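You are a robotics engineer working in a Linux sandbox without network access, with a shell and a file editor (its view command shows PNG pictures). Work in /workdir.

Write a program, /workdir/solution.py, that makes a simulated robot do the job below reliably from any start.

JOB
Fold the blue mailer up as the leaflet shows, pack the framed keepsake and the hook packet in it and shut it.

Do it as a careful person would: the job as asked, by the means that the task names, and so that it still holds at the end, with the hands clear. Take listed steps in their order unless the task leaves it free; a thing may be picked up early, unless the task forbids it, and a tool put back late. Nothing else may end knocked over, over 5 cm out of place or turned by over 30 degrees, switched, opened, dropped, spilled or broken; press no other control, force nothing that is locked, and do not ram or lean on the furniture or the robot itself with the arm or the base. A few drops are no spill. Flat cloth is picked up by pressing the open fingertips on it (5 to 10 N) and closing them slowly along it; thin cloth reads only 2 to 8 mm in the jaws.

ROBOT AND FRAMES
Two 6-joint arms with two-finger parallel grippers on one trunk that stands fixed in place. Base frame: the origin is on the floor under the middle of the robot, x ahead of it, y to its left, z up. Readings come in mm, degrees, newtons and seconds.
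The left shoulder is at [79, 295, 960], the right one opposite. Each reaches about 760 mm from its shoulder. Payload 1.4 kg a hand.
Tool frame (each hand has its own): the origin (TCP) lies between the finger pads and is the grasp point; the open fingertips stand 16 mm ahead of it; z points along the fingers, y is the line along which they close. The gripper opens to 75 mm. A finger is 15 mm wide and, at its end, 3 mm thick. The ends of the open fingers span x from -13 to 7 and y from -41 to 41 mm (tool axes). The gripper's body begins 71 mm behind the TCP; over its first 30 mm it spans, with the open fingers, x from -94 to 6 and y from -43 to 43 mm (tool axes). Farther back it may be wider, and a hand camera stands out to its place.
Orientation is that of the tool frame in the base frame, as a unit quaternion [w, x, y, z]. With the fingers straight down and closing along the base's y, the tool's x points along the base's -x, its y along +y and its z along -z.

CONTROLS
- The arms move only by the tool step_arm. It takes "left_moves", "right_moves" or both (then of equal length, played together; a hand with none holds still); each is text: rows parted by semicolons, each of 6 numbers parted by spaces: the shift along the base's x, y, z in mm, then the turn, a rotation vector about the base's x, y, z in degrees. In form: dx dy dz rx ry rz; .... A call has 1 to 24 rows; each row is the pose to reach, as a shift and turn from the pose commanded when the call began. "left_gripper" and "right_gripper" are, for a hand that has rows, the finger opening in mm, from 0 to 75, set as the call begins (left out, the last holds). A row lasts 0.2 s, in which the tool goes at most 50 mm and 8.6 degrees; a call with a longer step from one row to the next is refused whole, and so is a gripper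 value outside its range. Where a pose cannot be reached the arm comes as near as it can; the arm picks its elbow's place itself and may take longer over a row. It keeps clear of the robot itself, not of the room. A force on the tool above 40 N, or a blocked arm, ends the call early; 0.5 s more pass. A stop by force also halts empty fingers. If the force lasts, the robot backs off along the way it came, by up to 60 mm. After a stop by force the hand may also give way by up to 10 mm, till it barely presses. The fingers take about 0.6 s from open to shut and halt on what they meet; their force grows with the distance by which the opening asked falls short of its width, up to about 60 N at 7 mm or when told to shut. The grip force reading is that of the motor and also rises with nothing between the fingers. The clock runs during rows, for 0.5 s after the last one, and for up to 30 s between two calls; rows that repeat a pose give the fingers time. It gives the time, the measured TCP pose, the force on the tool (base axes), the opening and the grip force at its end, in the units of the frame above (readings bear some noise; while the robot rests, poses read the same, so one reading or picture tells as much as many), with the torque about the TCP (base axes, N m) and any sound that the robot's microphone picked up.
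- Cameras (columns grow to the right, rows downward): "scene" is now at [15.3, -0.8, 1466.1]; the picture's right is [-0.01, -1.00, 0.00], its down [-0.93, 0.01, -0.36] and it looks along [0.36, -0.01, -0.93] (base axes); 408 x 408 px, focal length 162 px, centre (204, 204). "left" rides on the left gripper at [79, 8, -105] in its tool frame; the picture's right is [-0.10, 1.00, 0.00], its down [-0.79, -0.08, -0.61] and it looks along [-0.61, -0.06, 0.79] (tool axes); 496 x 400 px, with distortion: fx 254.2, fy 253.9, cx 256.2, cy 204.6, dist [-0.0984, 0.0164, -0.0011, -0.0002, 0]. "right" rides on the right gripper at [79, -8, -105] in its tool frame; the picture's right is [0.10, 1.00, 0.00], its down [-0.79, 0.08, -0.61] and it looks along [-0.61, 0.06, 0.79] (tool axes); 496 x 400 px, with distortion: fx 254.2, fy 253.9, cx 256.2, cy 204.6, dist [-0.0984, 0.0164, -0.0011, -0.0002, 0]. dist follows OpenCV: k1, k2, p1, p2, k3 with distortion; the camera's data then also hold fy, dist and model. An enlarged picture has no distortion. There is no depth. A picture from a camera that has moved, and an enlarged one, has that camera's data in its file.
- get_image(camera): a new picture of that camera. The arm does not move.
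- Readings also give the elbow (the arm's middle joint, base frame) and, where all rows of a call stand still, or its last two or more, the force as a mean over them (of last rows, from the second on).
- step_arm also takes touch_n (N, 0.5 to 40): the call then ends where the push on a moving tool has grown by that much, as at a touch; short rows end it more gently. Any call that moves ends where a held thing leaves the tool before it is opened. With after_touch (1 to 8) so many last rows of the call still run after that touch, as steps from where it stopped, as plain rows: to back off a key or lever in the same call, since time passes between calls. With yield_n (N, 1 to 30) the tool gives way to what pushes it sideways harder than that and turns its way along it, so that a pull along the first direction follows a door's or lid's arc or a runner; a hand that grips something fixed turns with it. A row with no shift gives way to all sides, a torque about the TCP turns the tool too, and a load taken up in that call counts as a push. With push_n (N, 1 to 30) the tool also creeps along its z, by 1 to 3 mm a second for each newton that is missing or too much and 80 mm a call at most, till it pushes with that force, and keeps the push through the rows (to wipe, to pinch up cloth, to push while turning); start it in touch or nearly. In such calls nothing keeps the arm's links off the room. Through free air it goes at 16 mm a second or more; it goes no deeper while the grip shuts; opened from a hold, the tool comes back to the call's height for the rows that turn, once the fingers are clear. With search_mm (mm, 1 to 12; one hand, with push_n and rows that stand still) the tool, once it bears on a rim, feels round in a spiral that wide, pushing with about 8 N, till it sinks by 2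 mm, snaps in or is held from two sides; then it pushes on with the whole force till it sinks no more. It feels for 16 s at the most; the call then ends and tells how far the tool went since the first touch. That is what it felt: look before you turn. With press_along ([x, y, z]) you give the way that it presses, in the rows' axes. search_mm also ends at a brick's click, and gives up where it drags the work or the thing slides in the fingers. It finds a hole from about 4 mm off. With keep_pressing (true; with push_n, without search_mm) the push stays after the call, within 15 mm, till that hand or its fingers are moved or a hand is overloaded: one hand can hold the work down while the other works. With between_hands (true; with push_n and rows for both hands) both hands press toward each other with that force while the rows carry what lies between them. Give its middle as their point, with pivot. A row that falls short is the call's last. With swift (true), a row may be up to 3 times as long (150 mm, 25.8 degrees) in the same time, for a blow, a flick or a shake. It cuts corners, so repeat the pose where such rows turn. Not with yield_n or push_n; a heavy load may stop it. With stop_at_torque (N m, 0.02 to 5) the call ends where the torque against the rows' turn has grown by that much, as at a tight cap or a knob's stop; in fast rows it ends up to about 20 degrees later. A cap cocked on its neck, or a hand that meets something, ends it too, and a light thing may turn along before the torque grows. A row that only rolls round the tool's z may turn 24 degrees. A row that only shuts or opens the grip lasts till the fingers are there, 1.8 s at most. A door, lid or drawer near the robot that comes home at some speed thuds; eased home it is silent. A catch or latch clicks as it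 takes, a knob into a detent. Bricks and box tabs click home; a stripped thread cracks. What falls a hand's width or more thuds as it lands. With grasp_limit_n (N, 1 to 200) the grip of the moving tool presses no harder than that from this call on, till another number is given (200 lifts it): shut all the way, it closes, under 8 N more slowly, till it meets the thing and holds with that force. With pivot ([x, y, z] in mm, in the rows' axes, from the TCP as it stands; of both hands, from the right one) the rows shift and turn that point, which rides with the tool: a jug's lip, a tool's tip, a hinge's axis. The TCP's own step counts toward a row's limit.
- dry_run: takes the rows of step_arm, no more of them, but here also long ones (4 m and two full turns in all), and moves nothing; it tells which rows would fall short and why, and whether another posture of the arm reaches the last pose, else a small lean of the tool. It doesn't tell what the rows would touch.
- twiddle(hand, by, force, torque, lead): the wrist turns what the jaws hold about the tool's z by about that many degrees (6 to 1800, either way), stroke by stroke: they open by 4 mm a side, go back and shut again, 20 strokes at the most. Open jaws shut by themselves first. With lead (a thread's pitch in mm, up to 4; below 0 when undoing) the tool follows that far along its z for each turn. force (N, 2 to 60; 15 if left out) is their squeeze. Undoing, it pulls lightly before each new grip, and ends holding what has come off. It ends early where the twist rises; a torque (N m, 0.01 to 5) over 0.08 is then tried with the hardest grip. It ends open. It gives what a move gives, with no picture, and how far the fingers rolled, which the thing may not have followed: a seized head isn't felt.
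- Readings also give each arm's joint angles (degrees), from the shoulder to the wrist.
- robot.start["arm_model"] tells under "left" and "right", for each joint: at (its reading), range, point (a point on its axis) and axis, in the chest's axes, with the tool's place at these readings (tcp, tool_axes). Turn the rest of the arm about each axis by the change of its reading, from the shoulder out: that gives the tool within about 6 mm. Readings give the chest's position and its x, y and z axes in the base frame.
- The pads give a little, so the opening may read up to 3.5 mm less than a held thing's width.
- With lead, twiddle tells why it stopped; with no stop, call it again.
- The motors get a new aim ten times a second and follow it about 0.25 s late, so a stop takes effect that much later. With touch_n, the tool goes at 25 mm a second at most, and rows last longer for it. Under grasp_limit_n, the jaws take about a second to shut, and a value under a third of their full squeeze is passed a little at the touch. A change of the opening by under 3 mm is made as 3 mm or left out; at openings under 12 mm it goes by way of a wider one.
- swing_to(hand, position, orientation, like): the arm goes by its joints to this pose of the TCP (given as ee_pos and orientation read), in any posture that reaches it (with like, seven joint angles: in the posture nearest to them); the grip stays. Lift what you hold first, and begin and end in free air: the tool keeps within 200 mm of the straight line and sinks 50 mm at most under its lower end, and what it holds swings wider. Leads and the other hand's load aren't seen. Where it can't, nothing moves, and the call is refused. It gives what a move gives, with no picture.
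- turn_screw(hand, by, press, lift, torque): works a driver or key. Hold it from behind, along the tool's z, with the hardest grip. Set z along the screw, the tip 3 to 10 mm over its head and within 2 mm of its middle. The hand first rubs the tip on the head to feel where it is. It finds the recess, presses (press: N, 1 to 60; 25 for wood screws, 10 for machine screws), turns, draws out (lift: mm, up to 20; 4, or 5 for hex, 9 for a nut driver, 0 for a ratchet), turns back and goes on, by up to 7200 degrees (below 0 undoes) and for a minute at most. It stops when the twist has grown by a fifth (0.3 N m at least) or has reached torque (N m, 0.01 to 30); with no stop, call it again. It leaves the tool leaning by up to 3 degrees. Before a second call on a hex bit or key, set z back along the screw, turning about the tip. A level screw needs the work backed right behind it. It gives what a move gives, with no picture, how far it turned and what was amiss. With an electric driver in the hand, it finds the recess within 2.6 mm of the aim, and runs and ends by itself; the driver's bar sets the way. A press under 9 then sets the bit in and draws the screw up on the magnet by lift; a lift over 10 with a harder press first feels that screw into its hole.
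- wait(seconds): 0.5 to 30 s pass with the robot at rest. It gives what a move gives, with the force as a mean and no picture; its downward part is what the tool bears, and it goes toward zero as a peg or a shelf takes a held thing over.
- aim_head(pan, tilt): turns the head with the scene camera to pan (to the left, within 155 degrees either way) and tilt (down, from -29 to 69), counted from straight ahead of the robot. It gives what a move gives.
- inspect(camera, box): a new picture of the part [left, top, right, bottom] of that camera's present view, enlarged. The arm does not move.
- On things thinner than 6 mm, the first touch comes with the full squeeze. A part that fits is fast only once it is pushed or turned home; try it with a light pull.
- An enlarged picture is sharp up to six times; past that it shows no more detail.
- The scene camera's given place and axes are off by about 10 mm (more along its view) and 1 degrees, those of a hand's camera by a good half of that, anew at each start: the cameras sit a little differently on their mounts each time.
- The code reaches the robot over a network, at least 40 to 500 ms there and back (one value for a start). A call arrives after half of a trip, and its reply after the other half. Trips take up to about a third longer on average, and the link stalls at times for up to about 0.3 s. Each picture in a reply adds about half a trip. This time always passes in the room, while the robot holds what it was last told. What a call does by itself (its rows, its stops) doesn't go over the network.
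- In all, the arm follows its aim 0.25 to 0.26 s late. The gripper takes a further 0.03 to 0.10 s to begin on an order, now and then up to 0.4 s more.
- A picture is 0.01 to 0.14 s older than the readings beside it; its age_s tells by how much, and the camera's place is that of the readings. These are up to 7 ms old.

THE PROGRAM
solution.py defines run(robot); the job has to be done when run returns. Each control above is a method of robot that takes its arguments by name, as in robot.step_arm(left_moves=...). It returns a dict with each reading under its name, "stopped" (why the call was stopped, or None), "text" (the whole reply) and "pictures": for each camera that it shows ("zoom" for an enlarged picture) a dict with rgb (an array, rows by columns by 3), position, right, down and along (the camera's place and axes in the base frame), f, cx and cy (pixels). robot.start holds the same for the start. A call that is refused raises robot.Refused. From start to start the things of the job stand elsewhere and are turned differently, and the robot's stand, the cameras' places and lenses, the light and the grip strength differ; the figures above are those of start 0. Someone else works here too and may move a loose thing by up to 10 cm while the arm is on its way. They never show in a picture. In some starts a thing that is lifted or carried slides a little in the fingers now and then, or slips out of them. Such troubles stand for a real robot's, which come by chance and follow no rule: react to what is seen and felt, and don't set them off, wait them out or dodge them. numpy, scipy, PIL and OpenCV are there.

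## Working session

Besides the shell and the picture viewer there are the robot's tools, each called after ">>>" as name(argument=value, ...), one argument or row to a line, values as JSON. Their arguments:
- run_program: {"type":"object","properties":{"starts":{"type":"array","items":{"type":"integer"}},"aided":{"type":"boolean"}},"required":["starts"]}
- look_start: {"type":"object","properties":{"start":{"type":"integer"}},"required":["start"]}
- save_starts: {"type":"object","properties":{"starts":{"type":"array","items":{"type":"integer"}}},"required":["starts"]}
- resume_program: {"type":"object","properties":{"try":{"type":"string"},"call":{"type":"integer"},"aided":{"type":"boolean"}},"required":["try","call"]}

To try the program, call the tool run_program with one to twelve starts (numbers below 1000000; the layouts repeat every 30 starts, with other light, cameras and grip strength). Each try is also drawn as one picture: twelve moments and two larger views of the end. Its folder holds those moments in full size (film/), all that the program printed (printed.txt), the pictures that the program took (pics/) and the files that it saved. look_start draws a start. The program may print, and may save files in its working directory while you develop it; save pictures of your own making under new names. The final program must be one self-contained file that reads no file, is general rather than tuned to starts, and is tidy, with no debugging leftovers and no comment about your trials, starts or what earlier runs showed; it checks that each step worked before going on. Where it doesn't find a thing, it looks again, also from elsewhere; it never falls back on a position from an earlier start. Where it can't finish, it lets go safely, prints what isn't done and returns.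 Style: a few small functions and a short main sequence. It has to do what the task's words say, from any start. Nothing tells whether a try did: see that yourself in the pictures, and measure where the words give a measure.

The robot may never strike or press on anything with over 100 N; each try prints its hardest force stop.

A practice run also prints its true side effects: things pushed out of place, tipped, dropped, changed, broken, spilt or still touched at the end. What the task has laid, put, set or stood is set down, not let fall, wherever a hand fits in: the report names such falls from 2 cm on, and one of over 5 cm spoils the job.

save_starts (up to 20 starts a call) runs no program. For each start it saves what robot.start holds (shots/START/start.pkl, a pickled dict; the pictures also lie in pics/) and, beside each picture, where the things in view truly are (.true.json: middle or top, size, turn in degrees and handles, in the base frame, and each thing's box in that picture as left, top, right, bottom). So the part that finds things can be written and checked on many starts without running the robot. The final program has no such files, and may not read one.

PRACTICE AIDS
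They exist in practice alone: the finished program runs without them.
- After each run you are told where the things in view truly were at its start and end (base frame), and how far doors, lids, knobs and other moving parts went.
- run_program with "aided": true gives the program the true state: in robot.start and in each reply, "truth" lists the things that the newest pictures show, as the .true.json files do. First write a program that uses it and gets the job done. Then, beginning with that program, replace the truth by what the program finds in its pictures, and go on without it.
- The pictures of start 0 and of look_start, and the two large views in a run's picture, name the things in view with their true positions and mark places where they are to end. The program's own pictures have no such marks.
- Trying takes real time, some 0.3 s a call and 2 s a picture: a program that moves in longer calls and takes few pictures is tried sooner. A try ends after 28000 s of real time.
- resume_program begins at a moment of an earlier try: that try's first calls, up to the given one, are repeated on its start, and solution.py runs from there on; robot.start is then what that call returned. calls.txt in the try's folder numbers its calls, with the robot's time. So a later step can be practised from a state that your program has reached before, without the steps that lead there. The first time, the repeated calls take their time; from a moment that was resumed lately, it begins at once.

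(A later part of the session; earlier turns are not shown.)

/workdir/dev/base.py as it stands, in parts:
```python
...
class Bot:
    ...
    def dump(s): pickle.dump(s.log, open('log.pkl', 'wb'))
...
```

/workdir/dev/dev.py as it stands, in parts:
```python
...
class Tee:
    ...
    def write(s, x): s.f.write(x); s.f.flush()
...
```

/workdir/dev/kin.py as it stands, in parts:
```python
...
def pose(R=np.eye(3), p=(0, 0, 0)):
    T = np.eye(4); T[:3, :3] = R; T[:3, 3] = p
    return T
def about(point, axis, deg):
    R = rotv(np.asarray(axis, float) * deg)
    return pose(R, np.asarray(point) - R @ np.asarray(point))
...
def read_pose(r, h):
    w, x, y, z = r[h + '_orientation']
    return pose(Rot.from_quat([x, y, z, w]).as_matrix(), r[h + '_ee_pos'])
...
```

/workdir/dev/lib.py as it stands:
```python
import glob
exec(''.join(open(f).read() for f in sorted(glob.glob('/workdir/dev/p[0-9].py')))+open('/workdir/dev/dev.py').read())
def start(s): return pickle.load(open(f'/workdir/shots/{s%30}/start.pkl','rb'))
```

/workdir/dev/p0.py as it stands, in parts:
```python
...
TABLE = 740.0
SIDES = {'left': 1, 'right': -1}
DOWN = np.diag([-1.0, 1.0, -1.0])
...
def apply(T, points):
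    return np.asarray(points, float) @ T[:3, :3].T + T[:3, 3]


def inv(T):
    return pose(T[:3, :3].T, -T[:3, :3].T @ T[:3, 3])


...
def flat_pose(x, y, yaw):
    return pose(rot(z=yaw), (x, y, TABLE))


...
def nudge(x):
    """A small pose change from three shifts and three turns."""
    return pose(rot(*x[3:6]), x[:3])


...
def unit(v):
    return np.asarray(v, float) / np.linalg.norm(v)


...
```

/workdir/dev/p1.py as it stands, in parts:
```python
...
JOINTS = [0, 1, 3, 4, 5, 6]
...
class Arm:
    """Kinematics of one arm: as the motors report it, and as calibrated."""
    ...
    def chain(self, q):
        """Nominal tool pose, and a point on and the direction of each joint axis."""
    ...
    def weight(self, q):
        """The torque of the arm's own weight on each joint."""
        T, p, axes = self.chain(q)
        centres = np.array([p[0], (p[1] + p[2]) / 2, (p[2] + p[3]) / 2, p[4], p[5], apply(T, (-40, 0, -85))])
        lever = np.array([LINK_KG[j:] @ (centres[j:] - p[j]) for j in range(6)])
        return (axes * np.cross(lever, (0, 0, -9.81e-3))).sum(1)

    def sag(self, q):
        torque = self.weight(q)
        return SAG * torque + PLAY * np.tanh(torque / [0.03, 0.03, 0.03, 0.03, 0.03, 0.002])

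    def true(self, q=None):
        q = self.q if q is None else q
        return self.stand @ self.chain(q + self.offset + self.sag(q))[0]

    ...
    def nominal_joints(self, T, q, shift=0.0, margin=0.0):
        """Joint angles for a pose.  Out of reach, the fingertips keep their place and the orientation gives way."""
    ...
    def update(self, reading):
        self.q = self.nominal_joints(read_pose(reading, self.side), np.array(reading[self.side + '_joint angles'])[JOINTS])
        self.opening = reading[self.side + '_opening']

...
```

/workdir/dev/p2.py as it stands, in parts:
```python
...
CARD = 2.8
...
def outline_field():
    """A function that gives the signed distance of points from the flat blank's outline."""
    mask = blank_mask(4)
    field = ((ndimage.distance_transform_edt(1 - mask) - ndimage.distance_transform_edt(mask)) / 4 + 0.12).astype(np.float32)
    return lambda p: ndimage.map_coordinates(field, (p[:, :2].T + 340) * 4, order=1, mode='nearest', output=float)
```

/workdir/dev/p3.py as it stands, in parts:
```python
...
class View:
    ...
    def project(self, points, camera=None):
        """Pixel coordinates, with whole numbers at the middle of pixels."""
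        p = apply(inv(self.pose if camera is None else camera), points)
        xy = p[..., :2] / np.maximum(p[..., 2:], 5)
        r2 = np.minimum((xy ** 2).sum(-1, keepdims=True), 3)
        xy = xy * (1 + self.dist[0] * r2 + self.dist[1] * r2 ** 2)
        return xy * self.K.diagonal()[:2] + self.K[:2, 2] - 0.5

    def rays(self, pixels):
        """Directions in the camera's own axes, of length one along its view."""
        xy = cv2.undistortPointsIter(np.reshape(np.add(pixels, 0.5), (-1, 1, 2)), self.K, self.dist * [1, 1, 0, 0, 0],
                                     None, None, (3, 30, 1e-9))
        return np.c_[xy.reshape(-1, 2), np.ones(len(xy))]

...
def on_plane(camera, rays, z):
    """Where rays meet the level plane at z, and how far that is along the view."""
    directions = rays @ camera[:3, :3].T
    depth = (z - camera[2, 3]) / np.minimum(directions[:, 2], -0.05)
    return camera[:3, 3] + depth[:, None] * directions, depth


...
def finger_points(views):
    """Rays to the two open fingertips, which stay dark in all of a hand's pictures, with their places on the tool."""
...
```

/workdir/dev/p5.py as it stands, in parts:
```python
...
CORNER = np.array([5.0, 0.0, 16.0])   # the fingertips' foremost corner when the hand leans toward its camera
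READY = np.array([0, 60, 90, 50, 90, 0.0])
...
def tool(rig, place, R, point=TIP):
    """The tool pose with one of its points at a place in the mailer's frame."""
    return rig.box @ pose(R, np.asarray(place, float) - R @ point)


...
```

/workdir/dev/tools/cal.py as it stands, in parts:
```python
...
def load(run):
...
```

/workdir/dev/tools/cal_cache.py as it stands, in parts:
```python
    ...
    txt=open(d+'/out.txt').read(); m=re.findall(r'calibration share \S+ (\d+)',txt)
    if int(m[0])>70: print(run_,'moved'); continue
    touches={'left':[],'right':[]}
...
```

```bash
cd /workdir/dev; sed -i 's/    if int(m\[0\])>70/    if not m or int(m[0])>70/' tools/cal_cache.py; python3 tools/cal_cache.py '088*' '082*' '077*' '063*' '062*' '061*' '059*' '054*' 2>&1 | tail -20 | tr '\n' ';'
cat > tools/cal_fit.py <<'E'
import os; os.environ['OMP_NUM_THREADS']=os.environ['OPENBLAS_NUM_THREADS']='1'
exec(open('/workdir/dev/lib.py').read())
DATA=pickle.load(open('/workdir/dev/cal.pkl','rb')); distance=outline_field()
def fit(D,robust_prior=True,fw=25,extra=(),touch=0,stand=(1.5,1.5,.7,.4,.4),pw=9,thin=1,nfev=12,robust_f=True,tw=40):
    arms={}
    for s in SIDES: a=Arm.__new__(Arm); a.__dict__.update(D['arms'][s]); arms[s]=a
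    base={s:(a.points.copy(),a.tool.copy()) for s,a in arms.items()}
    ex={'f':[.01],'sag':[.3,.3,.3],'len':[2,2],'gain':[.005]*6,'play':[.2]*3,'c':[3,3]}
    arm_spread=[1.,2,2,2.5,2.5,2.5]+[6,6,9,.6,.6,.6]+list(stand)+sum((ex[e] for e in extra),[])
    spread=np.array([30,30,3]+[10,10,20,1,1,1]+arm_spread*2); place=D['place']
    sags={s:[arms[s].sag(v[0]) for v in D['views'][s]] for s in SIDES}; tsag={s:[arms[s].sag(q) for q in D['touches'][s]] for s in SIDES}
    P={}
    def unpack(x):
        for (s,arm),part in zip(arms.items(),x[9:].reshape(2,-1)):
            arm.offset,arm.mount=part[:6],nudge(part[6:12]); arm.stand=pose(p=part[12:15])@about(arm.points[0],(*part[15:17],0),1)
            k=17; P[s]={}
            for e in extra: P[s][e]=part[k:k+len(ex[e])]; k+=len(ex[e])
            if 'len' in extra:
                p,t=base[s][0].copy(),base[s][1].copy()
                for j,l in zip((1,2),P[s]['len']): d=unit(base[s][0][j+1]-base[s][0][j])*l; p[j+1:]+=d; t[:3,3]+=d
                arm.points,arm.tool=p,t
        return flat_pose(*(place+x[:3])),nudge(x[3:9])
    def T(s,q,sag):
        a=arms[s]; b=q+sag+a.offset
        if 'sag' in extra: b=b+sag*np.r_[0,P[s]['sag'],0,0]
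        if 'gain' in extra: b=b+(q-READY)*P[s]['gain']
        return a.stand@a.chain(b)[0]
    def parts(x):
        box,fix=unpack(x); Bi=inv(box)
        def misfit(cam,rays,f):
            p,d=on_plane(Bi@cam,rays[::thin],CARD); return distance(p)/d*f
        E=[misfit(D['scene'][0]@fix,*D['scene'][1:])]; F=[]; Z={}
        for s,a in arms.items():
            k=1+P[s].get('f',[0])[0]; k=np.array([k,k,1]); c=np.r_[P[s].get('c',[0,0]),0]/254
            E+=[misfit(T(s,q,sg)@seat@a.mount,rays*k+c,f) for (q,seat,rays,f),sg in zip(D['views'][s],sags[s])]
            for ray,pt in D['fingers'][s]:
                p=apply(inv(D['views'][s][0][1]@a.mount),pt); F.append(254*(p/p[2]-ray*k-c)[:2])
        return E,np.concatenate(F)
    def heights(n=None): return {s:np.array([apply(T(s,q,sg),CORNER)[2]-TABLE for q,sg in zip(D['touches'][s][:n],tsag[s])]) for s in SIDES}
    def soft(r,c): return np.sign(r)*c*np.sqrt(np.log1p((r/c)**2))
    def residuals(x,c):
        E,F=parts(x); r=[soft(np.concatenate(E),c)*thin**.5,(soft(F,c) if robust_f else F)*fw**.5,(soft(x/spread,c) if robust_prior else x/spread)*pw**.5]
        if touch: r+=[(z-2.3)*tw**.5 for z in heights(touch).values()]
        return np.concatenate(r)
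    x=np.zeros(len(spread))
    for c in (20,6,2,1): x=least_squares(residuals,x,args=(c,),x_scale=spread,max_nfev=nfev).x
    E,F=parts(x)
    return dict(x=x,E=E,F=F,z=heights(),P=P,arms=arms,T=T,spread=spread,place=place+x[:3])
def one(a):
    r=fit(DATA[a[0]],**a[1]); r.pop('T'); r['arms']={s:v.__dict__ for s,v in r['arms'].items()}; return r
def study(keys,**kw):
    import multiprocessing as mp
    t=time.time()
    with mp.Pool(2) as p: R=p.map(one,[(k,kw) for k in keys])
    z=np.array([np.mean(r['z'][s][1:4]) for r in R for s in SIDES if len(r['z'][s])>1]); pe=np.array([r['place']-DATA[k]['true'] for k,r in zip(keys,R)])
    print(kw,'z %.2f sd %.2f range %.1f %.1f'%(z.mean(),z.std(),z.min(),z.max()),'edge %.3f'%np.mean([np.median(np.abs(np.concatenate(r['E'][1:]))) for r in R]),'fing %.2f'%np.mean([np.abs(r['F']).mean() for r in R]),'place sd',pe.std(0)[:2],'%.0fs'%(time.time()-t),flush=True)
    return R
E
cat > /tmp/s.py <<'E'
exec(open('/workdir/dev/tools/cal_fit.py').read())
keys=[k for k in DATA if k[:3] in('088','082','077')]; print(len(keys))
R=study(keys,thin=3)
X=np.array([r['x'][9:].reshape(2,-1) for r in R]); print(X.mean(0)); print(X.std(0))
R=study(keys,thin=3,robust_prior=False)
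X=np.array([r['x'][9:].reshape(2,-1) for r in R]); print(X.mean(0)); print(X.std(0))
E
timeout 550 python3 /tmp/s.py
```

```text
67;19
{'thin': 3} z 1.56 sd 1.56 range -4.0 4.0 edge 0.703 fing 1.67 place sd [7.5 5.2] 59s
[[-0.4 -0.6  0.   0.9  0.3 -1.   0.4 -0.2 -2.1 -0.1  0.2 -0.3  0.1 -1.4 -5.2  0.  -1. ]
 [ 0.4 -1.3  0.5 -0.5 -0.  -0.7  0.2 -2.   3.3 -0.2 -0.3  0.1 -0.1  1.2 -3.7 -0.2 -0.5]]
[[1.  0.7 1.2 3.1 1.1 1.9 3.4 3.8 8.2 0.3 0.5 0.7 0.3 2.8 4.8 0.2 0.4]
 [1.  0.6 0.6 2.3 1.1 3.  2.7 3.9 4.5 0.4 0.3 0.4 0.2 2.2 4.5 0.3 0.4]]
{'thin': 3, 'robust_prior': False} z 2.85 sd 0.82 range 1.6 4.7 edge 0.757 fing 1.24 place sd [7.7 4.9] 58s
[[-0.4 -0.7  0.5  0.3  0.3 -0.7  0.6 -0.9 -1.7 -0.2  0.1 -0.   0.3 -1.1 -0.7  0.1 -0.6]
 [ 0.4 -1.3  0.7 -0.9 -0.  -0.5 -0.  -2.4  3.9 -0.2 -0.2 -0.  -0.3  1.1 -0.5 -0.3 -0.4]]
[[1.  0.6 0.7 2.5 1.1 1.7 3.3 3.8 8.2 0.2 0.3 0.3 0.6 1.1 0.5 0.2 0.3]
 [1.  0.5 0.5 1.8 1.1 3.  2.7 3.9 4.7 0.4 0.3 0.4 0.6 1.2 0.4 0.3 0.3]]
```

```bash
cd /workdir/dev; cat > /tmp/s.py <<'E'
exec(open('/workdir/dev/tools/cal_fit.py').read())
keys=[k for k in DATA if k[:3] in('088','082','077')]
np.set_printoptions(precision=3)
for kw in (dict(robust_f=False),dict(extra=('f',)),dict(extra=('sag',)),dict(extra=('len',)),dict(extra=('gain',)),dict(extra=('c',)),dict(pw=30,fw=60)):
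    R=study(keys,thin=3,robust_prior=False,**kw)
    X=np.array([r['x'][9:].reshape(2,-1) for r in R])[:,:,17:]
    if X.size: print('  ',X.mean((0,1)),X.std((0,1)))
E
timeout 575 python3 /tmp/s.py
```

```text
{'thin': 3, 'robust_prior': False, 'robust_f': False} z 3.25 sd 0.70 range 2.2 4.8 edge 0.798 fing 0.64 place sd [7.954 5.024] 58s
{'thin': 3, 'robust_prior': False, 'extra': ('f',)} z 2.81 sd 0.78 range 1.7 4.6 edge 0.737 fing 1.25 place sd [7.764 4.874] 61s
   [0.003] [0.006]
{'thin': 3, 'robust_prior': False, 'extra': ('sag',)} z 2.76 sd 0.84 range 1.4 5.1 edge 0.697 fing 1.19 place sd [7.087 4.226] 67s
   [-0.424 -0.023  0.221] [0.254 0.112 0.302]
{'thin': 3, 'robust_prior': False, 'extra': ('len',)} z 1.95 sd 1.29 range -2.7 4.1 edge 0.692 fing 1.47 place sd [8.071 4.57 ] 64s
   [-1.196  1.368] [1.757 1.225]
{'thin': 3, 'robust_prior': False, 'extra': ('gain',)} z 3.49 sd 0.68 range 2.1 4.9 edge 0.638 fing 0.59 place sd [7.502 4.19 ] 74s
   [-0.001 -0.004  0.001 -0.003 -0.004 -0.001] [0.004 0.004 0.003 0.003 0.004 0.002]
{'thin': 3, 'robust_prior': False, 'extra': ('c',)} z 2.89 sd 0.77 range 1.8 4.9 edge 0.730 fing 1.27 place sd [7.719 4.807] 64s
   [ 0.187 -0.514] [1.098 1.202]
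{'thin': 3, 'robust_prior': False, 'pw': 30, 'fw': 60} z 3.44 sd 0.72 range 2.4 5.2 edge 0.832 fing 0.52 place sd [7.933 4.737] 58s
```

```bash
cd /workdir/dev; python3 - <<'E'
s=open('tools/cal_fit.py').read()
s=s.replace("'gain':[.005]*6,'play':[.2]*3","'gain':[gs]*6,'play':[.3]*6,'axes':[.3]*4,'blank':[.01]").replace("tw=40):","tw=40,gs=.005):")
s=s.replace("        return a.stand@a.chain(b)[0]","        if 'play' in extra and head is not None: b=b+head*P[s]['play']\n        return a.stand@a.chain(b)[0]").replace("def T(s,q,sag):","def T(s,q,sag,head=None):")
s=s.replace("misfit(T(s,q,sg)@seat@a.mount,rays*k+c,f) for (q,seat,rays,f),sg in zip(D['views'][s],sags[s])","misfit(T(s,q,sg,h)@seat@a.mount,rays*k+c,f) for (q,seat,rays,f),sg,h in zip(D['views'][s],sags[s],heads[s])")
s=s.replace("    P={}\n","    P={}; heads={s:np.sign(np.diff([[-40.0, 10, 105, 60, 90, -20]]+[v[0] for v in D['views'][s]],axis=0)) for s in SIDES}\n")
open('tools/cal_fit.py','w').write(s)
E
cat > /tmp/s.py <<'E'
exec(open('/workdir/dev/tools/cal_fit.py').read())
keys=[k for k in DATA if k[:3] in('088','082','077')]
np.set_printoptions(precision=3)
for kw in (dict(extra=('gain',),gs=.02),dict(extra=('play',)),dict(extra=('gain','len'),gs=.02),dict(extra=('gain','sag'),gs=.02),dict(extra=('gain','play'),gs=.02)):
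    R=study(keys,thin=3,robust_prior=False,**kw)
    X=np.array([r['x'][9:].reshape(2,-1) for r in R])[:,:,17:]
    if X.size: print('  ',X.mean((0,1)),X.std((0,1)))
    if kw['extra']==('gain',):
        for k,r,x in zip(keys,R,X): print(k[-3:],np.round(x*100,1).ravel(),np.round(r['place']-DATA[k]['true'],1))
E
timeout 575 python3 /tmp/s.py
```

```text
{'thin': 3, 'robust_prior': False, 'extra': ('gain',), 'gs': 0.02} z 3.68 sd 0.92 range 1.9 5.4 edge 0.615 fing 0.57 place sd [7.816 4.15 ] 77s
   [-0.002 -0.008 -0.002 -0.005 -0.005 -0.001] [0.006 0.011 0.008 0.005 0.005 0.002]
295 [-1.   0.4  0.4 -1.8 -0.6 -0.9  0.  -0.3  0.2 -0.1 -0.8 -0. ] [-7.6  0.1  0.4]
300 [-0.2 -0.5 -0.3 -0.4 -0.9 -0.2 -2.   0.4  0.6 -0.5 -0.4 -0.5] [ 7.6 -4.  -1.7]
301 [-0.2 -1.5 -0.6 -0.8 -0.8 -0.1  0.1  0.3  0.5  0.3  0.2 -0.1] [1.2 9.3 1. ]
302 [-0.3  1.   1.   0.2 -0.5 -0.1  0.8  0.7  0.5 -0.1 -0.5  0.1] [15.4 -2.8 -0.8]
303 [-0.1 -0.9 -0.6 -0.8 -1.  -0.3 -0.7 -1.4 -0.6 -0.7 -0.5 -0. ] [ 9.5 -2.8 -0.5]
304 [-0.2 -1.  -0.7 -1.  -1.1 -0.1 -0.7  0.1  0.7 -0.3 -0.3  0.1] [-3.6  0.1 -0. ]
305 [-0.4 -1.1  0.1 -0.3 -0.5 -0.3 -0.4 -1.8 -1.  -0.2 -0.2  0.2] [0.1 1.4 0.3]
306 [-0.3 -1.5 -0.8 -1.  -0.9  0.  -0.2 -0.4  0.1 -0.4 -0.2 -0. ] [1.  8.  1.3]
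307 [-0.   0.2  0.4 -0.4 -1.1  0.1 -0.1  0.   0.1 -0.3 -0.3  0.1] [8.6 0.1 0.5]
308 [-0.4 -1.5 -0.8 -1.  -0.6  0.2 -0.5 -1.1 -0.5 -1.  -0.1  0.1] [-7.6 -1.3  0. ]
309 [-0.6 -1.1 -0.2 -0.3 -1.5 -0.2  0.   0.4  0.6 -0.   0.1 -0.2] [1.  5.  0.7]
312 [ 0.3 -1.7 -1.2  0.1 -0.1 -0.1  1.1 -0.8  0.2 -0.  -0.3  0.1] [-19.    7.2   1.3]
313 [-0.7 -0.5  0.4 -0.1 -0.1  0.1  0.7  0.   0.3 -0.  -0.1  0. ] [2.5 3.5 0.8]
320 [ 0.2 -1.9 -0.6 -0.7 -0.8 -0.2 -0.  -1.1 -0.8 -0.9 -0.9  0. ] [-4.6  8.3  1.7]
321 [-0.2 -1.1 -0.4 -0.7 -1.5  0.1 -0.  -0.4 -0.2 -0.7 -1.   0. ] [3.9 6.  0.7]
322 [ 0.1 -1.  -0.  -0.6 -1.1 -0.3 -0.2 -0.6 -0.4 -0.7 -0.7 -0. ] [-5.   8.6  1.6]
323 [ 0.7 -1.9 -1.4 -1.1 -0.4 -0.1  0.3 -0.7  0.2  0.   0.4  0.1] [-3.6  5.4  0.4]
324 [-0.3 -1.8 -0.4 -0.  -0.5 -0.3 -0.8 -0.1  0.3 -0.1 -0.7 -0.2] [-6.7  5.1  2. ]
325 [-1.1 -5.8 -3.7 -1.4  0.4 -0.5  0.2 -1.  -0.8 -0.7 -0.5  0. ] [-9.9  3.3  0.5]
{'thin': 3, 'robust_prior': False, 'extra': ('play',)} z 3.11 sd 1.04 range 0.9 5.5 edge 0.572 fing 1.11 place sd [7.413 4.208] 77s
   [-0.055 -0.092 -0.008 -0.051 -0.052 -0.053] [0.093 0.091 0.094 0.11  0.124 0.088]
{'thin': 3, 'robust_prior': False, 'extra': ('gain', 'len'), 'gs': 0.02} z 3.30 sd 1.19 range -0.6 5.8 edge 0.591 fing 0.65 place sd [8.185 3.911] 83s
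   [-0.001 -0.005 -0.    -0.004 -0.005 -0.001 -1.013 -0.243] [0.006 0.011 0.007 0.004 0.005 0.002 1.417 0.926]
{'thin': 3, 'robust_prior': False, 'extra': ('gain', 'sag'), 'gs': 0.02} z 3.72 sd 0.86 range 2.3 5.5 edge 0.609 fing 0.53 place sd [7.887 4.156] 86s
   [-0.002 -0.007 -0.003 -0.005 -0.005 -0.001 -0.108 -0.001  0.055] [0.005 0.01  0.007 0.005 0.004 0.002 0.12  0.064 0.228]
{'thin': 3, 'robust_prior': False, 'extra': ('gain', 'play'), 'gs': 0.02} z 3.53 sd 1.14 range 0.1 5.9 edge 0.511 fing 0.59 place sd [7.474 4.174] 89s
   [ 0.    -0.003 -0.    -0.003 -0.005  0.    -0.043 -0.062 -0.011 -0.003  0.009 -0.048] [0.005 0.008 0.006 0.004 0.005 0.002 0.1   0.08  0.092 0.13  0.117 0.084]
```

```bash
cd /workdir/dev; python3 - <<'E'
s=open('tools/cal_fit.py').read()
s=s.replace("gs=.005):","gs=.005,off=(1.,2,2,2.5,2.5,2.5),pin=False,tcp=0,ref=READY):").replace("arm_spread=[1.,2,2,2.5,2.5,2.5]+","arm_spread=list(off)+")
s=s.replace("        if touch: r+=","        if pin: r+=[(place+x[:3]-D['true'])*(10,10,10)]\n        if tcp: r+=[(a.chain(ref+a.offset)[0]-a.chain(ref)[0])[:3,3]/tcp*pw**.5 for a in arms.values()]\n        if touch: r+=")
open('tools/cal_fit.py','w').write(s)
E
cat > /tmp/s.py <<'E'
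exec(open('/workdir/dev/tools/cal_fit.py').read())
keys=[k for k in DATA if k[:3] in('088','082','077')]
R=study(keys,thin=3,robust_prior=False,robust_f=False,pin=True,off=(3,6,6,6,6,6),stand=(1,1,.7,.2,.2))
for k,r in zip(keys,R):
    line=k[-3:]
    for s in SIDES:
        a=Arm.__new__(Arm); a.__dict__.update(r['arms'][s]); q=a.nominal_joints(pose(DOWN,(400,100*SIDES[s],780)),READY)
        line+=' | %s d%s z%s'%(a.offset,np.round((a.true(q)-a.chain(q)[0])[:3,3]).astype(int),np.round((a.true(a.zero)-a.chain(a.zero)[0])[:3,3]).astype(int))
    print(line)
R=study(keys,thin=3,robust_prior=False,robust_f=False,off=(3,6,6,6,6,6),stand=(1,1,.7,.2,.2))
R=study(keys,thin=3,robust_prior=False,robust_f=False,off=(3,6,6,6,6,6),stand=(1,1,.7,.2,.2),extra=('gain',))
R=study(keys,thin=3,robust_prior=False,robust_f=False,pin=True,off=(3,6,6,6,6,6),stand=(1,1,.7,.2,.2),extra=('gain',))
E
timeout 575 python3 /tmp/s.py
```

```text
{'thin': 3, 'robust_prior': False, 'robust_f': False, 'pin': True, 'off': (3, 6, 6, 6, 6, 6), 'stand': (1, 1, 0.7, 0.2, 0.2)} z 3.70 sd 1.26 range 1.7 7.4 edge 0.888 fing 0.63 place sd [0.6 0.3] 57s
295 | [-0.8  0.9 -3.   5.8  0.6 -2.4] d[-2 12  4] z[-8 -4  9] | [-0.1 -1.3  0.5  0.  -0.1 -5.6] d[-1 -5  1] z[-2  0  1]
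300 | [ 1.  -1.6  1.3 -3.5  0.7 -0.3] d[-2 -5  0] z[ 0 -2 -1] | [-1.7 -0.8  1.1  2.2 -1.5  4.4] d[ -8 -10   1] z[-13   9   1]
301 | [-0.3 -0.9  0.4  0.9  1.2  1.2] d[1 5 0] z[1 4 0] | [ 0.4 -1.2  0.6 -3.1 -1.1 -2. ] d[1 4 1] z[1 3 1]
302 | [-0.  -1.5  0.9 -4.3 -0.   0. ] d[ 3 -6  0] z[1 7 2] | [ 0.2 -1.9  1.5 -3.9 -0.5  1.1] d[2 4 0] z[ 4 -3  2]
303 | [ 0.2 -1.8  1.5 -4.1 -0.7 -2.2] d[ 0 -6  0] z[ 1 -5 -1] | [-0.3 -1.5  1.  -1.3 -0.1 -0. ] d[0 0 0] z[-2  3  0]
304 | [-0.2 -1.   0.5  0.  -1.3 -1.5] d[-1  2  0] z[-1  3 -1] | [-1.1 -1.2  0.7  1.6 -1.6 -0.2] d[-2 -8  2] z[-7 -1  2]
305 | [-0.4 -1.3  0.8  0.2 -0.3  0.2] d[-1  3  1] z[-3 -5  0] | [ 0.5 -1.7  1.  -1.7  0.8 -2.2] d[0 0 0] z[ 1 -1  1]
306 | [-0.2 -0.9  0.8  0.3  0.6 -3.7] d[0 5 1] z[ 1  4 -1] | [-0.3 -1.3  0.6 -1.6 -1.5 -1.6] d[0 1 1] z[-1  2  0]
307 | [ 0.6 -1.9  0.8 -2.1  2.4  2.2] d[ 1 -4  0] z[ 1 -4  0] | [ 1.  -1.1  0.3 -2.5  2.2 -2.3] d[ 3  4 -1] z[ 1 -6  2]
308 | [ 0.5 -1.4  0.9  0.8  1.  -1.9] d[-1  5  3] z[-2 -4  2] | [-0.1 -0.1 -1.   3.1  1.5 -2.7] d[-2 -9  1] z[-8  1  4]
309 | [-0.3 -1.  -0.2  0.7 -0.1 -2.8] d[1 3 2] z[-2 -1  2] | [ 0.8 -2.   1.4 -2.2  1.9  2.3] d[1 2 1] z[0 1 3]
312 | [ 0.2  0.7 -2.6  5.1  0.2 -0.7] d[-5  6  4] z[-5 -8  9] | [-0.7 -1.4  0.6  1.9 -0.3 -0.3] d[-8 -8  0] z[-11   4   1]
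313 | [-0.5 -0.6 -0.1  0.5  0.   2.7] d[1 2 0] z[0 1 1] | [ 0.2 -1.6  0.4 -1.7 -0.4 -1.3] d[1 2 0] z[ 2 -2  2]
320 | [-0.   0.2 -0.8  2.4  2.1  1.4] d[0 5 0] z[0 5 2] | [ 0.5 -1.5  0.9 -2.3  0.3  2.2] d[1 4 0] z[1 0 1]
321 | [ 0.4 -0.5  0.2 -0.1  2.3 -1.8] d[ 1  4 -1] z[ 2  2 -2] | [ 1.  -1.3  0.  -1.7  1.6  2.7] d[1 5 0] z[0 3 1]
322 | [-0.3 -0.1 -0.2  1.6  0.4 -2.1] d[ 1  6 -1] z[0 3 1] | [ 0.5 -1.7  0.8 -2.4 -0.4 -1.4] d[1 5 1] z[3 0 0]
323 | [ 0.  -1.1  0.2  0.9 -0.5 -2.4] d[-1  4  3] z[-2 -3  5] | [-0.4 -1.1  0.6  0.9  0.   6.9] d[-4 -3  0] z[-7  9  1]
324 | [-1.4 -0.2 -0.2  2.  -1.7  1.7] d[1 6 1] z[-2  2  2] | [ 0.1 -1.3  0.9 -1.7 -1.3 -3.8] d[0 1 1] z[0 2 0]
325 | [-0.8  1.1 -3.3  6.2 -0.2 -1.9] d[-1 13  2] z[-5  9  8] | [ 0.1 -1.5  0.5  0.2  0.  -4.9] d[-2 -4  1] z[-1  1  2]
{'thin': 3, 'robust_prior': False, 'robust_f': False, 'off': (3, 6, 6, 6, 6, 6), 'stand': (1, 1, 0.7, 0.2, 0.2)} z 3.30 sd 0.72 range 2.1 5.0 edge 0.818 fing 0.63 place sd [8.1 5.5] 57s
{'thin': 3, 'robust_prior': False, 'robust_f': False, 'off': (3, 6, 6, 6, 6, 6), 'stand': (1, 1, 0.7, 0.2, 0.2), 'extra': ('gain',)} z 3.71 sd 0.55 range 2.7 4.9 edge 0.687 fing 0.43 place sd [7.6 4.8] 71s
{'thin': 3, 'robust_prior': False, 'robust_f': False, 'pin': True, 'off': (3, 6, 6, 6, 6, 6), 'stand': (1, 1, 0.7, 0.2, 0.2), 'extra': ('gain',)} z 3.63 sd 0.83 range 1.4 5.4 edge 0.745 fing 0.45 place sd [0.3 0.2] 72s
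```

```bash
cd /workdir/dev; cat > /tmp/s.py <<'E'
exec(open('/workdir/dev/tools/cal_fit.py').read())
keys=[k for k in DATA if k[:3] in('088','082','077')]
R=study(keys,thin=3,robust_prior=False,robust_f=False,pin=True,off=(3,6,6,6,6,6),stand=(15,15,15,.2,.2))
for k,r in zip(keys,R):
    line=k[-3:]
    for s,x in zip(SIDES,r['x'][9:].reshape(2,-1)):
        a=Arm.__new__(Arm); a.__dict__.update(r['arms'][s]); q=a.nominal_joints(pose(DOWN,(400,100*SIDES[s],780)),READY)
        line+=' | %s st%s d%s'%(a.offset,np.round(x[12:15]).astype(int),np.round((a.true(q)-a.chain(q)[0])[:3,3]).astype(int))
    print(line)
R=study(keys,thin=3,robust_prior=False,robust_f=False,off=(1,2,2,4,4,4),stand=(15,15,.7,.4,.4))
R=study(keys,thin=3,robust_prior=False,robust_f=False,off=(1,2,2,4,4,4),stand=(15,15,.7,.4,.4),extra=('gain',))
E
timeout 575 python3 /tmp/s.py
```

```text
{'thin': 3, 'robust_prior': False, 'robust_f': False, 'pin': True, 'off': (3, 6, 6, 6, 6, 6), 'stand': (15, 15, 15, 0.2, 0.2)} z 2.67 sd 0.99 range -1.1 5.0 edge 0.779 fing 0.70 place sd [0. 0.] 55s
295 | [-0.5  0.5 -2.3  6.   0.3 -1.7] st[13 -1 -5] d[ 1 12  1] | [-0.1 -1.7  0.4  0.5 -0.1 -5.5] st[ 3  4 -5] d[ 0 -4  0]
300 | [ 0.  -1.1  0.9 -3.3  0.7 -0.5] st[-9 -2  1] d[ 0 -3  1] | [-0.2 -0.6  1.3  2.2 -1.2  4.5] st[17 -3  2] d[ 0 -7  1]
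301 | [-0.2 -1.4  0.7  1.   1.3  1. ] st[ 6 -6 -3] d[ 2  3 -1] | [ 0.1 -1.1  0.3 -3.  -1.1 -2.1] st[-8 -3 -1] d[0 3 1]
302 | [-0.4 -1.2  0.9 -4.9  0.1 -0.7] st[-15  -4   4] d[ 0 -6  1] | [-0.1 -1.6  1.3 -3.9 -0.4  0.5] st[-9 -1  2] d[-1  3  0]
303 | [ 0.  -1.1  1.2 -4.3 -0.7 -2.1] st[-10  -1   2] d[-2 -5  1] | [-0.3 -1.5  0.9 -1.1 -0.1 -0.2] st[-2  4  0] d[-1  1  1]
304 | [-0.3 -1.2  0.5  0.2 -1.3 -1.3] st[ 4  0 -2] d[0 3 0] | [-0.8 -1.5  0.4  2.4 -1.5 -0.3] st[ 9  1 -6] d[ 0 -7  1]
305 | [-0.2 -1.5  0.6  0.6 -0.2  0.3] st[ 5 -1 -3] d[0 3 1] | [ 0.3 -1.7  1.1 -1.8  0.8 -2.4] st[-2  2  1] d[-1  0  1]
306 | [ 0.3 -1.4  0.7  0.8  0.6 -3.7] st[ 7 -3 -4] d[2 3 1] | [-0.9 -1.5  0.4 -1.2 -1.6 -1.7] st[-6  3 -3] d[-2  1  1]
307 | [ 0.9 -1.8  0.2 -1.6  2.4  2. ] st[-5 -2 -2] d[ 1 -5  0] | [ 0.2 -1.2  0.4 -2.6  2.2 -2.5] st[-9  7  0] d[0 4 0]
308 | [ 0.6 -1.7  1.3  0.9  1.1 -1.6] st[10 -1 -2] d[1 5 2] | [ 0.2 -0.3 -0.5  2.9  1.5 -2.6] st[10  3 -1] d[ 1 -8  0]
309 | [-0.1 -1.3 -0.3  1.1 -0.2 -2.9] st[ 4 -2 -5] d[1 3 0] | [ 0.6 -2.   0.9 -1.6  1.9  2.3] st[-4  1 -4] d[1 2 1]
312 | [ 1.  -0.6 -0.4  5.  -0.4  0.1] st[19  8 -6] d[-2 12  2] | [-0.3 -2.6 -0.2  4.  -0.3  0.2] st[  8   1 -16] d[-3 -6 -3]
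313 | [-0.1 -1.4  0.1  0.8 -0.   2.5] st[ 4  1 -5] d[1 2 1] | [-0.5 -1.4  0.2 -1.7 -0.4 -1.5] st[-8  3  0] d[-2  1  0]
320 | [ 0.8 -1.2 -0.   2.6  1.9  1.3] st[12 -1 -6] d[2 4 0] | [-0.2 -1.4  0.7 -2.1  0.3  2.2] st[-8  1 -2] d[-2  3  0]
321 | [ 0.4 -1.   0.4  0.2  2.2 -2.1] st[ 2 -6 -3] d[ 1  2 -1] | [ 0.5 -1.1 -0.2 -1.6  1.6  2.6] st[-8  0 -1] d[-1  4  0]
322 | [ 0.2 -0.7  0.5  1.5  0.3 -1.9] st[11 -1 -2] d[ 1  5 -1] | [-0.4 -1.7  0.8 -2.4 -0.5 -1.7] st[-10   4   0] d[-4  4  1]
323 | [-0.  -1.7  0.3  1.3 -0.4 -2.4] st[ 6 -2 -6] d[1 4 1] | [ 0.1 -1.8 -0.1  2.1  0.   7.1] st[ 5 -5 -9] d[-1 -3  0]
324 | [-0.1 -1.4  0.6  2.2 -1.9  1.8] st[15  5 -5] d[2 6 0] | [-0.9 -1.5  0.8 -1.4 -1.3 -3.9] st[-7  5 -3] d[-3  0  0]
325 | [ 0.2 -0.4 -2.4  6.9  0.4 -1.1] st[ 17   0 -14] d[ 3 10 -2] | [ 0.  -1.7  0.6  0.4 -0.1 -4.7] st[ 4  3 -2] d[-1 -3  1]
{'thin': 3, 'robust_prior': False, 'robust_f': False, 'off': (1, 2, 2, 4, 4, 4), 'stand': (15, 15, 0.7, 0.4, 0.4)} z 3.23 sd 0.71 range 2.1 4.9 edge 0.798 fing 0.64 place sd [4.  3.4] 54s
{'thin': 3, 'robust_prior': False, 'robust_f': False, 'off': (1, 2, 2, 4, 4, 4), 'stand': (15, 15, 0.7, 0.4, 0.4), 'extra': ('gain',)} z 3.71 sd 0.58 range 2.8 4.9 edge 0.645 fing 0.40 place sd [4.  3.6] 72s
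```

```bash
cd /workdir/dev; python3 - <<'E'
s=open('tools/cal_fit.py').read()
s=s.replace("ref=READY):","ref=READY,cancel=None,mean=np.zeros(17)):")
s=s.replace("            arm.offset,arm.mount=part[:6]","            part=part+np.r_[mean,np.zeros(len(part)-len(mean))]\n            arm.offset,arm.mount=part[:6]")
s=s.replace("            k=17; P[s]={}","            if cancel is not None: arm.stand=pose(p=(arm.chain(ref)[0]-arm.chain(ref+arm.offset*cancel)[0])[:3,3])@arm.stand\n            k=17; P[s]={}")
s=s.replace("    print(kw,","    print({k:v for k,v in kw.items() if k not in('thin','robust_prior','robust_f')},")
open('tools/cal_fit.py','w').write(s)
E
cat > /tmp/s.py <<'E'
exec(open('/workdir/dev/tools/cal_fit.py').read())
keys=[k for k in DATA if k[:3] in('088','082','077')]
H=(0,10,100,70,90,0.); np.set_printoptions(precision=2)
for kw in (dict(pin=True,stand=(5,5,2,.4,.4)),dict(stand=(3,3,1,.4,.4)),dict(stand=(3,3,1,.4,.4),extra=('gain',)),dict(stand=(3,3,1,.4,.4),extra=('gain','sag','play','f'),pin=True)):
    R=study(keys,thin=3,robust_prior=False,robust_f=False,off=(1,2,2,4,3,4),cancel=(0,0,0,1,1,1),ref=np.array(H),**kw)
    X=np.array([r['x'][9:].reshape(2,-1) for r in R]); X[:,:,17:23]*=100; X=np.delete(X,range(6,12),2); print(X.mean(0)); print(X.std(0).mean(0))
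E
timeout 575 python3 /tmp/s.py | sed "s/'off'.*0\.\]), //"
```

```text
{'pin': True, 'stand': (5, 5, 2, 0.4, 0.4)} z 2.78 sd 0.77 range 0.4 4.4 edge 0.771 fing 0.68 place sd [0.02 0.01] 66s
[[ 0.13 -0.91  0.23  0.77  0.32 -0.66  1.67  0.52 -1.99  0.16 -0.62]
 [-0.13 -1.4   0.62 -0.72 -0.04 -0.46  1.71  1.46 -1.66 -0.33 -0.36]]
[0.36 0.56 0.55 2.41 1.1  2.38 2.81 2.53 1.55 0.22 0.32]
{'stand': (3, 3, 1, 0.4, 0.4)} z 3.05 sd 0.78 range 1.2 4.6 edge 0.787 fing 0.63 place sd [2.55 2.25] 66s
[[ 0.07 -0.86  0.36  0.59  0.32 -0.66 -0.   -0.58 -0.92  0.18 -0.58]
 [-0.09 -1.36  0.7  -0.85 -0.05 -0.46  0.18  0.58 -0.77 -0.35 -0.34]]
[0.4  0.54 0.57 2.38 1.1  2.39 0.62 2.02 0.73 0.24 0.32]
{'stand': (3, 3, 1, 0.4, 0.4), 'extra': ('gain',)} z 3.50 sd 0.75 range 2.0 5.1 edge 0.640 fing 0.40 place sd [3.23 3.43] 84s
[[ 0.14 -0.22 -0.42  0.97  0.34 -0.72 -0.25  0.89 -0.71 -0.04 -0.94 -0.12 -0.38 -0.04 -0.41 -0.57 -0.15]
 [-0.11 -0.45 -0.11 -0.63 -0.04 -0.35  0.2  -0.92 -0.08 -0.02 -0.67 -0.06 -0.18  0.15 -0.27 -0.34 -0.01]]
[0.51 0.38 0.77 2.52 1.1  2.39 1.02 1.98 0.59 0.18 0.25 0.31 0.33 0.25 0.29 0.37 0.16]
{'stand': (3, 3, 1, 0.4, 0.4), 'extra': ('gain', 'sag', 'play', 'f'), 'pin': True} z 3.59 sd 0.91 range 1.6 5.9 edge 0.508 fing 0.38 place sd [0.02 0.01] 106s
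[[ 0.05 -0.15 -0.16  0.74  0.34 -0.77  0.13  0.92 -0.11 -0.01 -0.91  0.05 -0.05 -0.   -0.29 -0.53 -0.02 -0.09 -0.    0.12 -0.06 -0.09 -0.03  0.   -0.02 -0.05  0.  ]
 [-0.12 -0.42 -0.08 -0.7  -0.07 -0.37 -0.21 -0.6   0.21 -0.13 -0.63  0.04  0.01  0.11 -0.18 -0.3   0.03 -0.09 -0.01  0.02 -0.04 -0.05 -0.01 -0.04 -0.   -0.03  0.  ]]
[0.34 0.35 0.4  2.28 1.09 2.45 1.95 1.88 0.4  0.22 0.24 0.31 0.2  0.24 0.22 0.31 0.13 0.09 0.05 0.15 0.09 0.07 0.08 0.1  0.11 0.07 0.  ]
```

```bash
cd /workdir/dev; sed -i 's/(soft(F,c) if robust_f else F)/(soft(F,c*robust_f) if robust_f else F)/' tools/cal_fit.py
cat > /tmp/s.py <<'E'
exec(open('/workdir/dev/tools/cal_fit.py').read())
keys=list(DATA)
H=(0,10,100,70,90,0.); np.set_printoptions(precision=1)
for kw in (dict(stand=(3,3,1,.4,.4)),dict(stand=(4,4,.7,.4,.4),cancel2=1)):
    c2=kw.pop('cancel2',0)
    if c2: break
    R=study(keys,thin=3,robust_prior=False,robust_f=4,off=(1,2,2,4,3,4),cancel=(0,0,0,1,1,1),ref=np.array(H),**kw)
    pickle.dump(dict(zip(keys,R)),open('/tmp/R.pkl','wb'))
    for k,r in sorted(zip(keys,R),key=lambda a:int(a[0].split('start')[1])%30):
        z=[np.mean(r['z'][s][1:4]) for s in SIDES]; pe=r['place']-DATA[k]['true']; e=np.median(np.abs(np.concatenate(r['E'][1:])))
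        if max(abs(np.array(z)-3))>1.5 or np.abs(r['F']).max()>2.5 or len(r['F'])<8 or np.abs(pe[:2]).max()>6 or e>1:
            print(int(k.split('start')[1])%30,k[-3:],np.array(z),'F',len(r['F']),np.abs(r['F']).max().round(1),'place',pe,'edge %.2f'%e, [round(np.median(np.abs(x)),1) for x in r['E'] if len(x) and np.median(np.abs(x))>2])
E
timeout 575 python3 /tmp/s.py 2>/dev/null | sed "s/'off'.*0\.\]), //; s/np.float64//g"
```

```text
{'stand': (3, 3, 1, 0.4, 0.4)} z 3.20 sd 0.90 range 0.3 5.4 edge 0.781 fing 0.81 place sd [2.2 2.5] 209s
2 182 [3.8 2. ] F 8 1.8 place [-6.1 -0.2 -0.2] edge 0.65 [(2.1)]
5 245 [4.6 2.7] F 8 1.4 place [-3.6 -0.6 -0.1] edge 0.83 [(3.3), (2.6)]
8 188 [3.5 4.5] F 8 1.0 place [-1.7  4.5  0.6] edge 0.77 [(2.2), (2.7), (6.6)]
8 218 [4.3 4.4] F 8 1.4 place [0.1 8.7 1.3] edge 0.86 [(2.0), (8.8)]
8 308 [4.6 2.4] F 8 0.8 place [-4.6  3.8  0.7] edge 0.78 [(2.6), (2.6), (6.9), (2.4)]
9 249 [5.4 3.4] F 8 0.9 place [-1.9 -0.3 -0.2] edge 0.75 []
12 192 [1.7 3.8] F 8 1.2 place [ 2.  -4.7  0.4] edge 1.03 [(7.6), (2.1)]
12 222 [2.6 1.6] F 8 0.5 place [ 0.8 -4.8  0.3] edge 1.03 [(9.0), (2.9), (3.7)]
12 252 [4.6 0.3] F 8 37.7 place [ 3.2 -7.9 -0.2] edge 1.05 [(3.5), (5.1), (3.6), (2.6), (2.1)]
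12 312 [2.5 3.7] F 8 0.8 place [ 1.7 -2.8  0.4] edge 1.08 [(2.4), (7.2), (2.1), (2.3)]
14 224 [4.9 4.1] F 8 1.6 place [-0.  -0.9 -0.5] edge 0.67 []
16 196 [3.3 4.8] F 8 1.0 place [-2.5  4.4  0.1] edge 0.88 [(2.0), (3.6)]
20 230 [0.6 2.9] F 8 1.2 place [-2.6 -2.3  0.2] edge 0.88 [(2.7), (2.3)]
24 234 [2. 3.] F 8 1.4 place [-6.7  2.1 -0.1] edge 0.74 []
25 295 [2.3 2.7] F 8 1.0 place [ 3.9 -6.8 -0.7] edge 0.98 [(2.3), (7.0)]
25 325 [1.1 2.7] F 8 1.1 place [ 1.2 -4.2 -0.5] edge 0.87 [(10.5), (2.3), (2.4)]
```

```bash
cd /workdir/dev; cat > /tmp/s.py <<'E'
exec(open('/workdir/dev/tools/cal_fit.py').read()); __name__='x'; exec(open('/workdir/dev/tools/cal.py').read())
R=pickle.load(open('/tmp/R.pkl','rb')); ims=[]
for k,r in R.items():
    for s in SIDES:
        for v,e in zip(DATA[k]['views'][s],r['E'][1:][(0 if s=='left' else 9):]):
            if len(e) and np.median(np.abs(e))>5:
                a=Arm.__new__(Arm); a.__dict__.update(r['arms'][s]); print(k[-3:],s[0],np.round(v[0]),len(e),'%.1f'%np.median(np.abs(e)),a.weight(v[0]))
for k,s in (('252','right'),('230','left'),('249','left'),('325','left')):
    k=[x for x in R if x.endswith(k)][0]; print(k,R[k]['F'],R[k]['z'][s])
    rig,views,scene,log,states=load(k); vs=views[s]
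    light=np.max([v.rgb.max(2) for v in vs],axis=0); im=cv2.cvtColor(cv2.resize(light[130:250,130:380],None,fx=3,fy=3),cv2.COLOR_GRAY2BGR)
    for ray,pt in finger_points(vs):
        p=(vs[0].project(ray*100,np.eye(4))+.5-(130,130))*3; cv2.circle(im,tuple(np.round(p).astype(int)),3,(0,0,255))
    ims.append(im)
cv2.imwrite('/tmp/a.png',np.vstack([np.hstack(ims[:2]),np.hstack(ims[2:])]))
E
python3 /tmp/s.py
```

```text
188 r [ 61.  23. 129. -20.  93.  86.] 47 6.6 [ 0.   8.2  4.9  1.5 -0.  -0. ]
192 l [ 3. 70. 40. 53. 56. 99.] 64 7.6 [ 0.  13.7  5.7  0.7  0.4 -0. ]
218 r [ 61.  23. 129. -20.  93.  86.] 50 8.8 [ 0.   8.2  4.8  1.5 -0.  -0. ]
222 l [ 3. 71. 40. 53. 56. 99.] 64 9.0 [ 0.  13.8  5.7  0.7  0.4 -0. ]
248 r [34. 68. 36. 66. 52. -5.] 73 5.7 [ 0.  13.4  5.6  0.5  0.4 -0. ]
252 l [ 3. 70. 42. 52. 56. 99.] 72 5.1 [ 0.  13.7  5.7  0.7  0.4 -0. ]
295 l [ 2. 70. 42. 52. 56. 99.] 67 7.0 [ 0.  13.7  5.7  0.7  0.4 -0. ]
308 r [ 61.  23. 129. -19.  93.  86.] 55 6.9 [ 0.   8.2  4.8  1.5 -0.  -0. ]
312 l [ 3. 69. 42. 52. 56. 99.] 64 7.2 [ 0.  13.7  5.7  0.7  0.4 -0. ]
325 l [ 31.  65.  40.  48.  91. 100.] 36 10.5 [ 0.  13.8  6.1  1.   0.  -0. ]
063_start252 [  6.6   6.9  -0.5  -1.1 -37.7  36.2   0.1  -0.3] [-0.7  0.1  0.2  0.7]
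062_start230 [ 1.2 -1.  -1.2 -0.8  0.8 -0.4 -0.4 -0.7] [1.5 0.5 0.6]
063_start249 [-0.4 -0.5  0.1 -0.5  0.9 -0.4 -0.3 -0.6] [4.7 5.4 5.5]
088_start325 [ 0.8 -0.3 -1.1 -0.   0.3 -0.7 -0.1 -0.6] [0.7 1.2 1.4 0.8]
```

View /tmp/a.png

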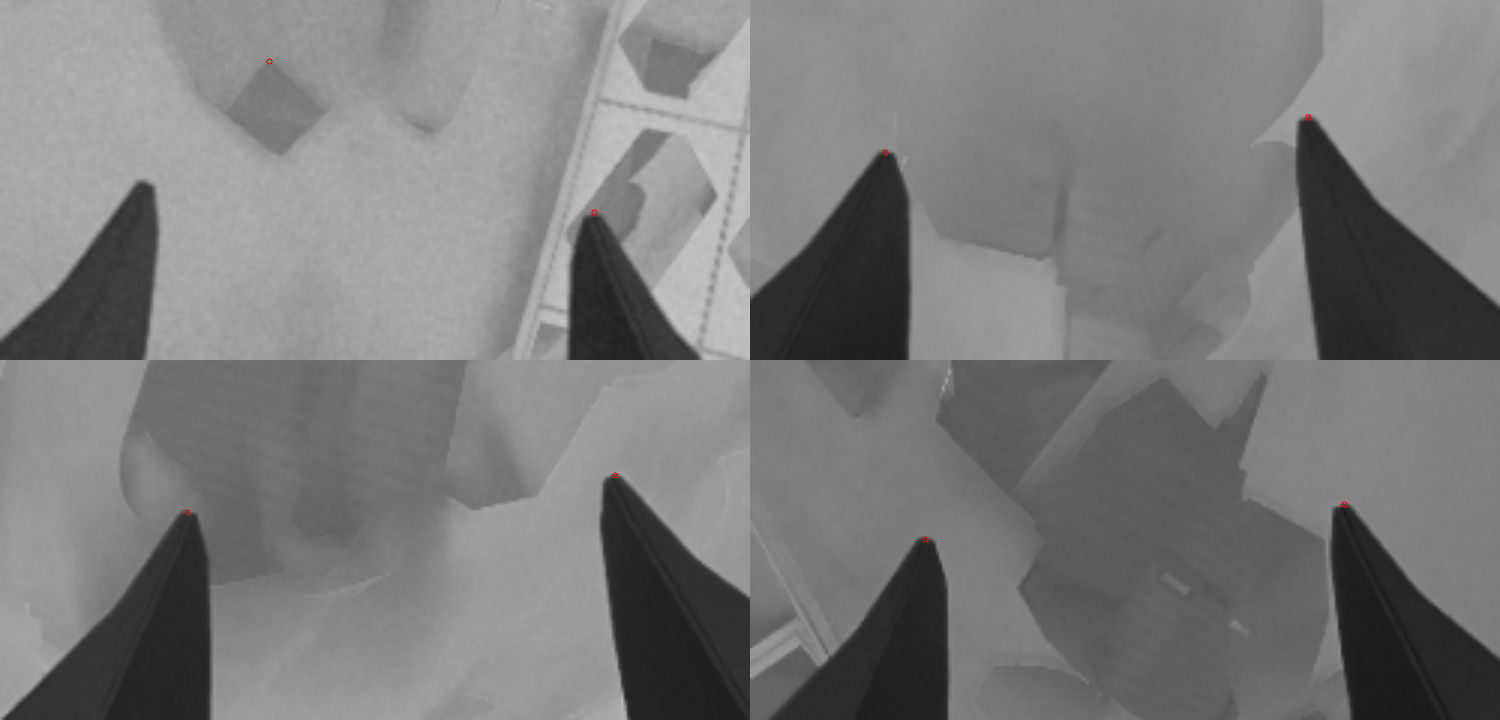

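```bash
cd /workdir/dev; cat > /tmp/s.py <<'E'
exec(open('/workdir/dev/lib.py').read()); np.set_printoptions(precision=2)
for k in ('088_start325','088_start312','082_start302','088_start313'):
    log=pickle.load(open(f'/workdir/runs/{k}/log.pkl','rb')); states,_=pickle.load(open(f'/workdir/runs/{k}/states.pkl','rb'))
    st,ad,*_=pickle.loads(states[70])
    for s in SIDES:
        a=Arm.__new__(Arm); a.__dict__.update(ad[s])
        L=[l for l in log if 'left_ee_pos' in l[3]]
        d=np.array([l[4][s][0]-np.array(l[3][s+'_joint angles'])[JOINTS] for l in L])
        e=np.array([(read_pose(l[3],s)-a.chain(np.array(l[3][s+'_joint angles'])[JOINTS])[0])[:3,3] for l in L])
        p=a.points; T=a.tool
        print(k[-3:],s[0],'dq sd',d.std(0),'e sd',e.std(0),'shoulder',p[0],'links',np.linalg.norm(np.diff(np.vstack([p,T[:3,3]]),axis=0),axis=1))
E
python3 /tmp/s.py
```

```text
325 l dq sd [0.04 0.06 0.08 0.09 0.05 0.06] e sd [0.26 0.21 0.22] shoulder [ 59.88 299.92 918.8 ] links [ 45.51 264.02 252.31  83.82  53.04 138.11]
325 r dq sd [0.05 0.06 0.08 0.07 0.05 0.05] e sd [0.27 0.22 0.23] shoulder [  60.12 -300.08  918.8 ] links [ 45.52 263.98 252.27  83.8   53.05 138.1 ]
312 l dq sd [0.04 0.05 0.08 0.09 0.06 0.07] e sd [0.24 0.22 0.23] shoulder [ 60.2 299.9 919.1] links [ 45.55 264.02 252.21  83.94  52.95 138.17]
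312 r dq sd [0.04 0.07 0.13 0.11 0.06 0.06] e sd [0.27 0.25 0.3 ] shoulder [  60.2 -300.1  919.1] links [ 45.54 263.99 252.18  83.86  52.94 138.23]
302 l dq sd [0.04 0.06 0.07 0.09 0.06 0.06] e sd [0.23 0.23 0.23] shoulder [ 60.1 300.  919.1] links [ 45.52 263.97 252.28  83.84  52.92 138.2 ]
302 r dq sd [0.04 0.07 0.11 0.11 0.06 0.06] e sd [0.23 0.23 0.26] shoulder [  60.1 -300.   919.1] links [ 45.54 263.96 252.23  83.95  52.93 138.2 ]
313 l dq sd [0.04 0.06 0.08 0.1  0.06 0.07] e sd [0.24 0.21 0.23] shoulder [ 60.  300.  918.9] links [ 45.54 263.97 252.23  83.85  52.98 138.17]
313 r dq sd [0.04 0.06 0.08 0.09 0.06 0.07] e sd [0.23 0.23 0.27] shoulder [  60.  -300.   918.9] links [ 45.53 263.97 252.27  83.85  53.03 138.13]
```

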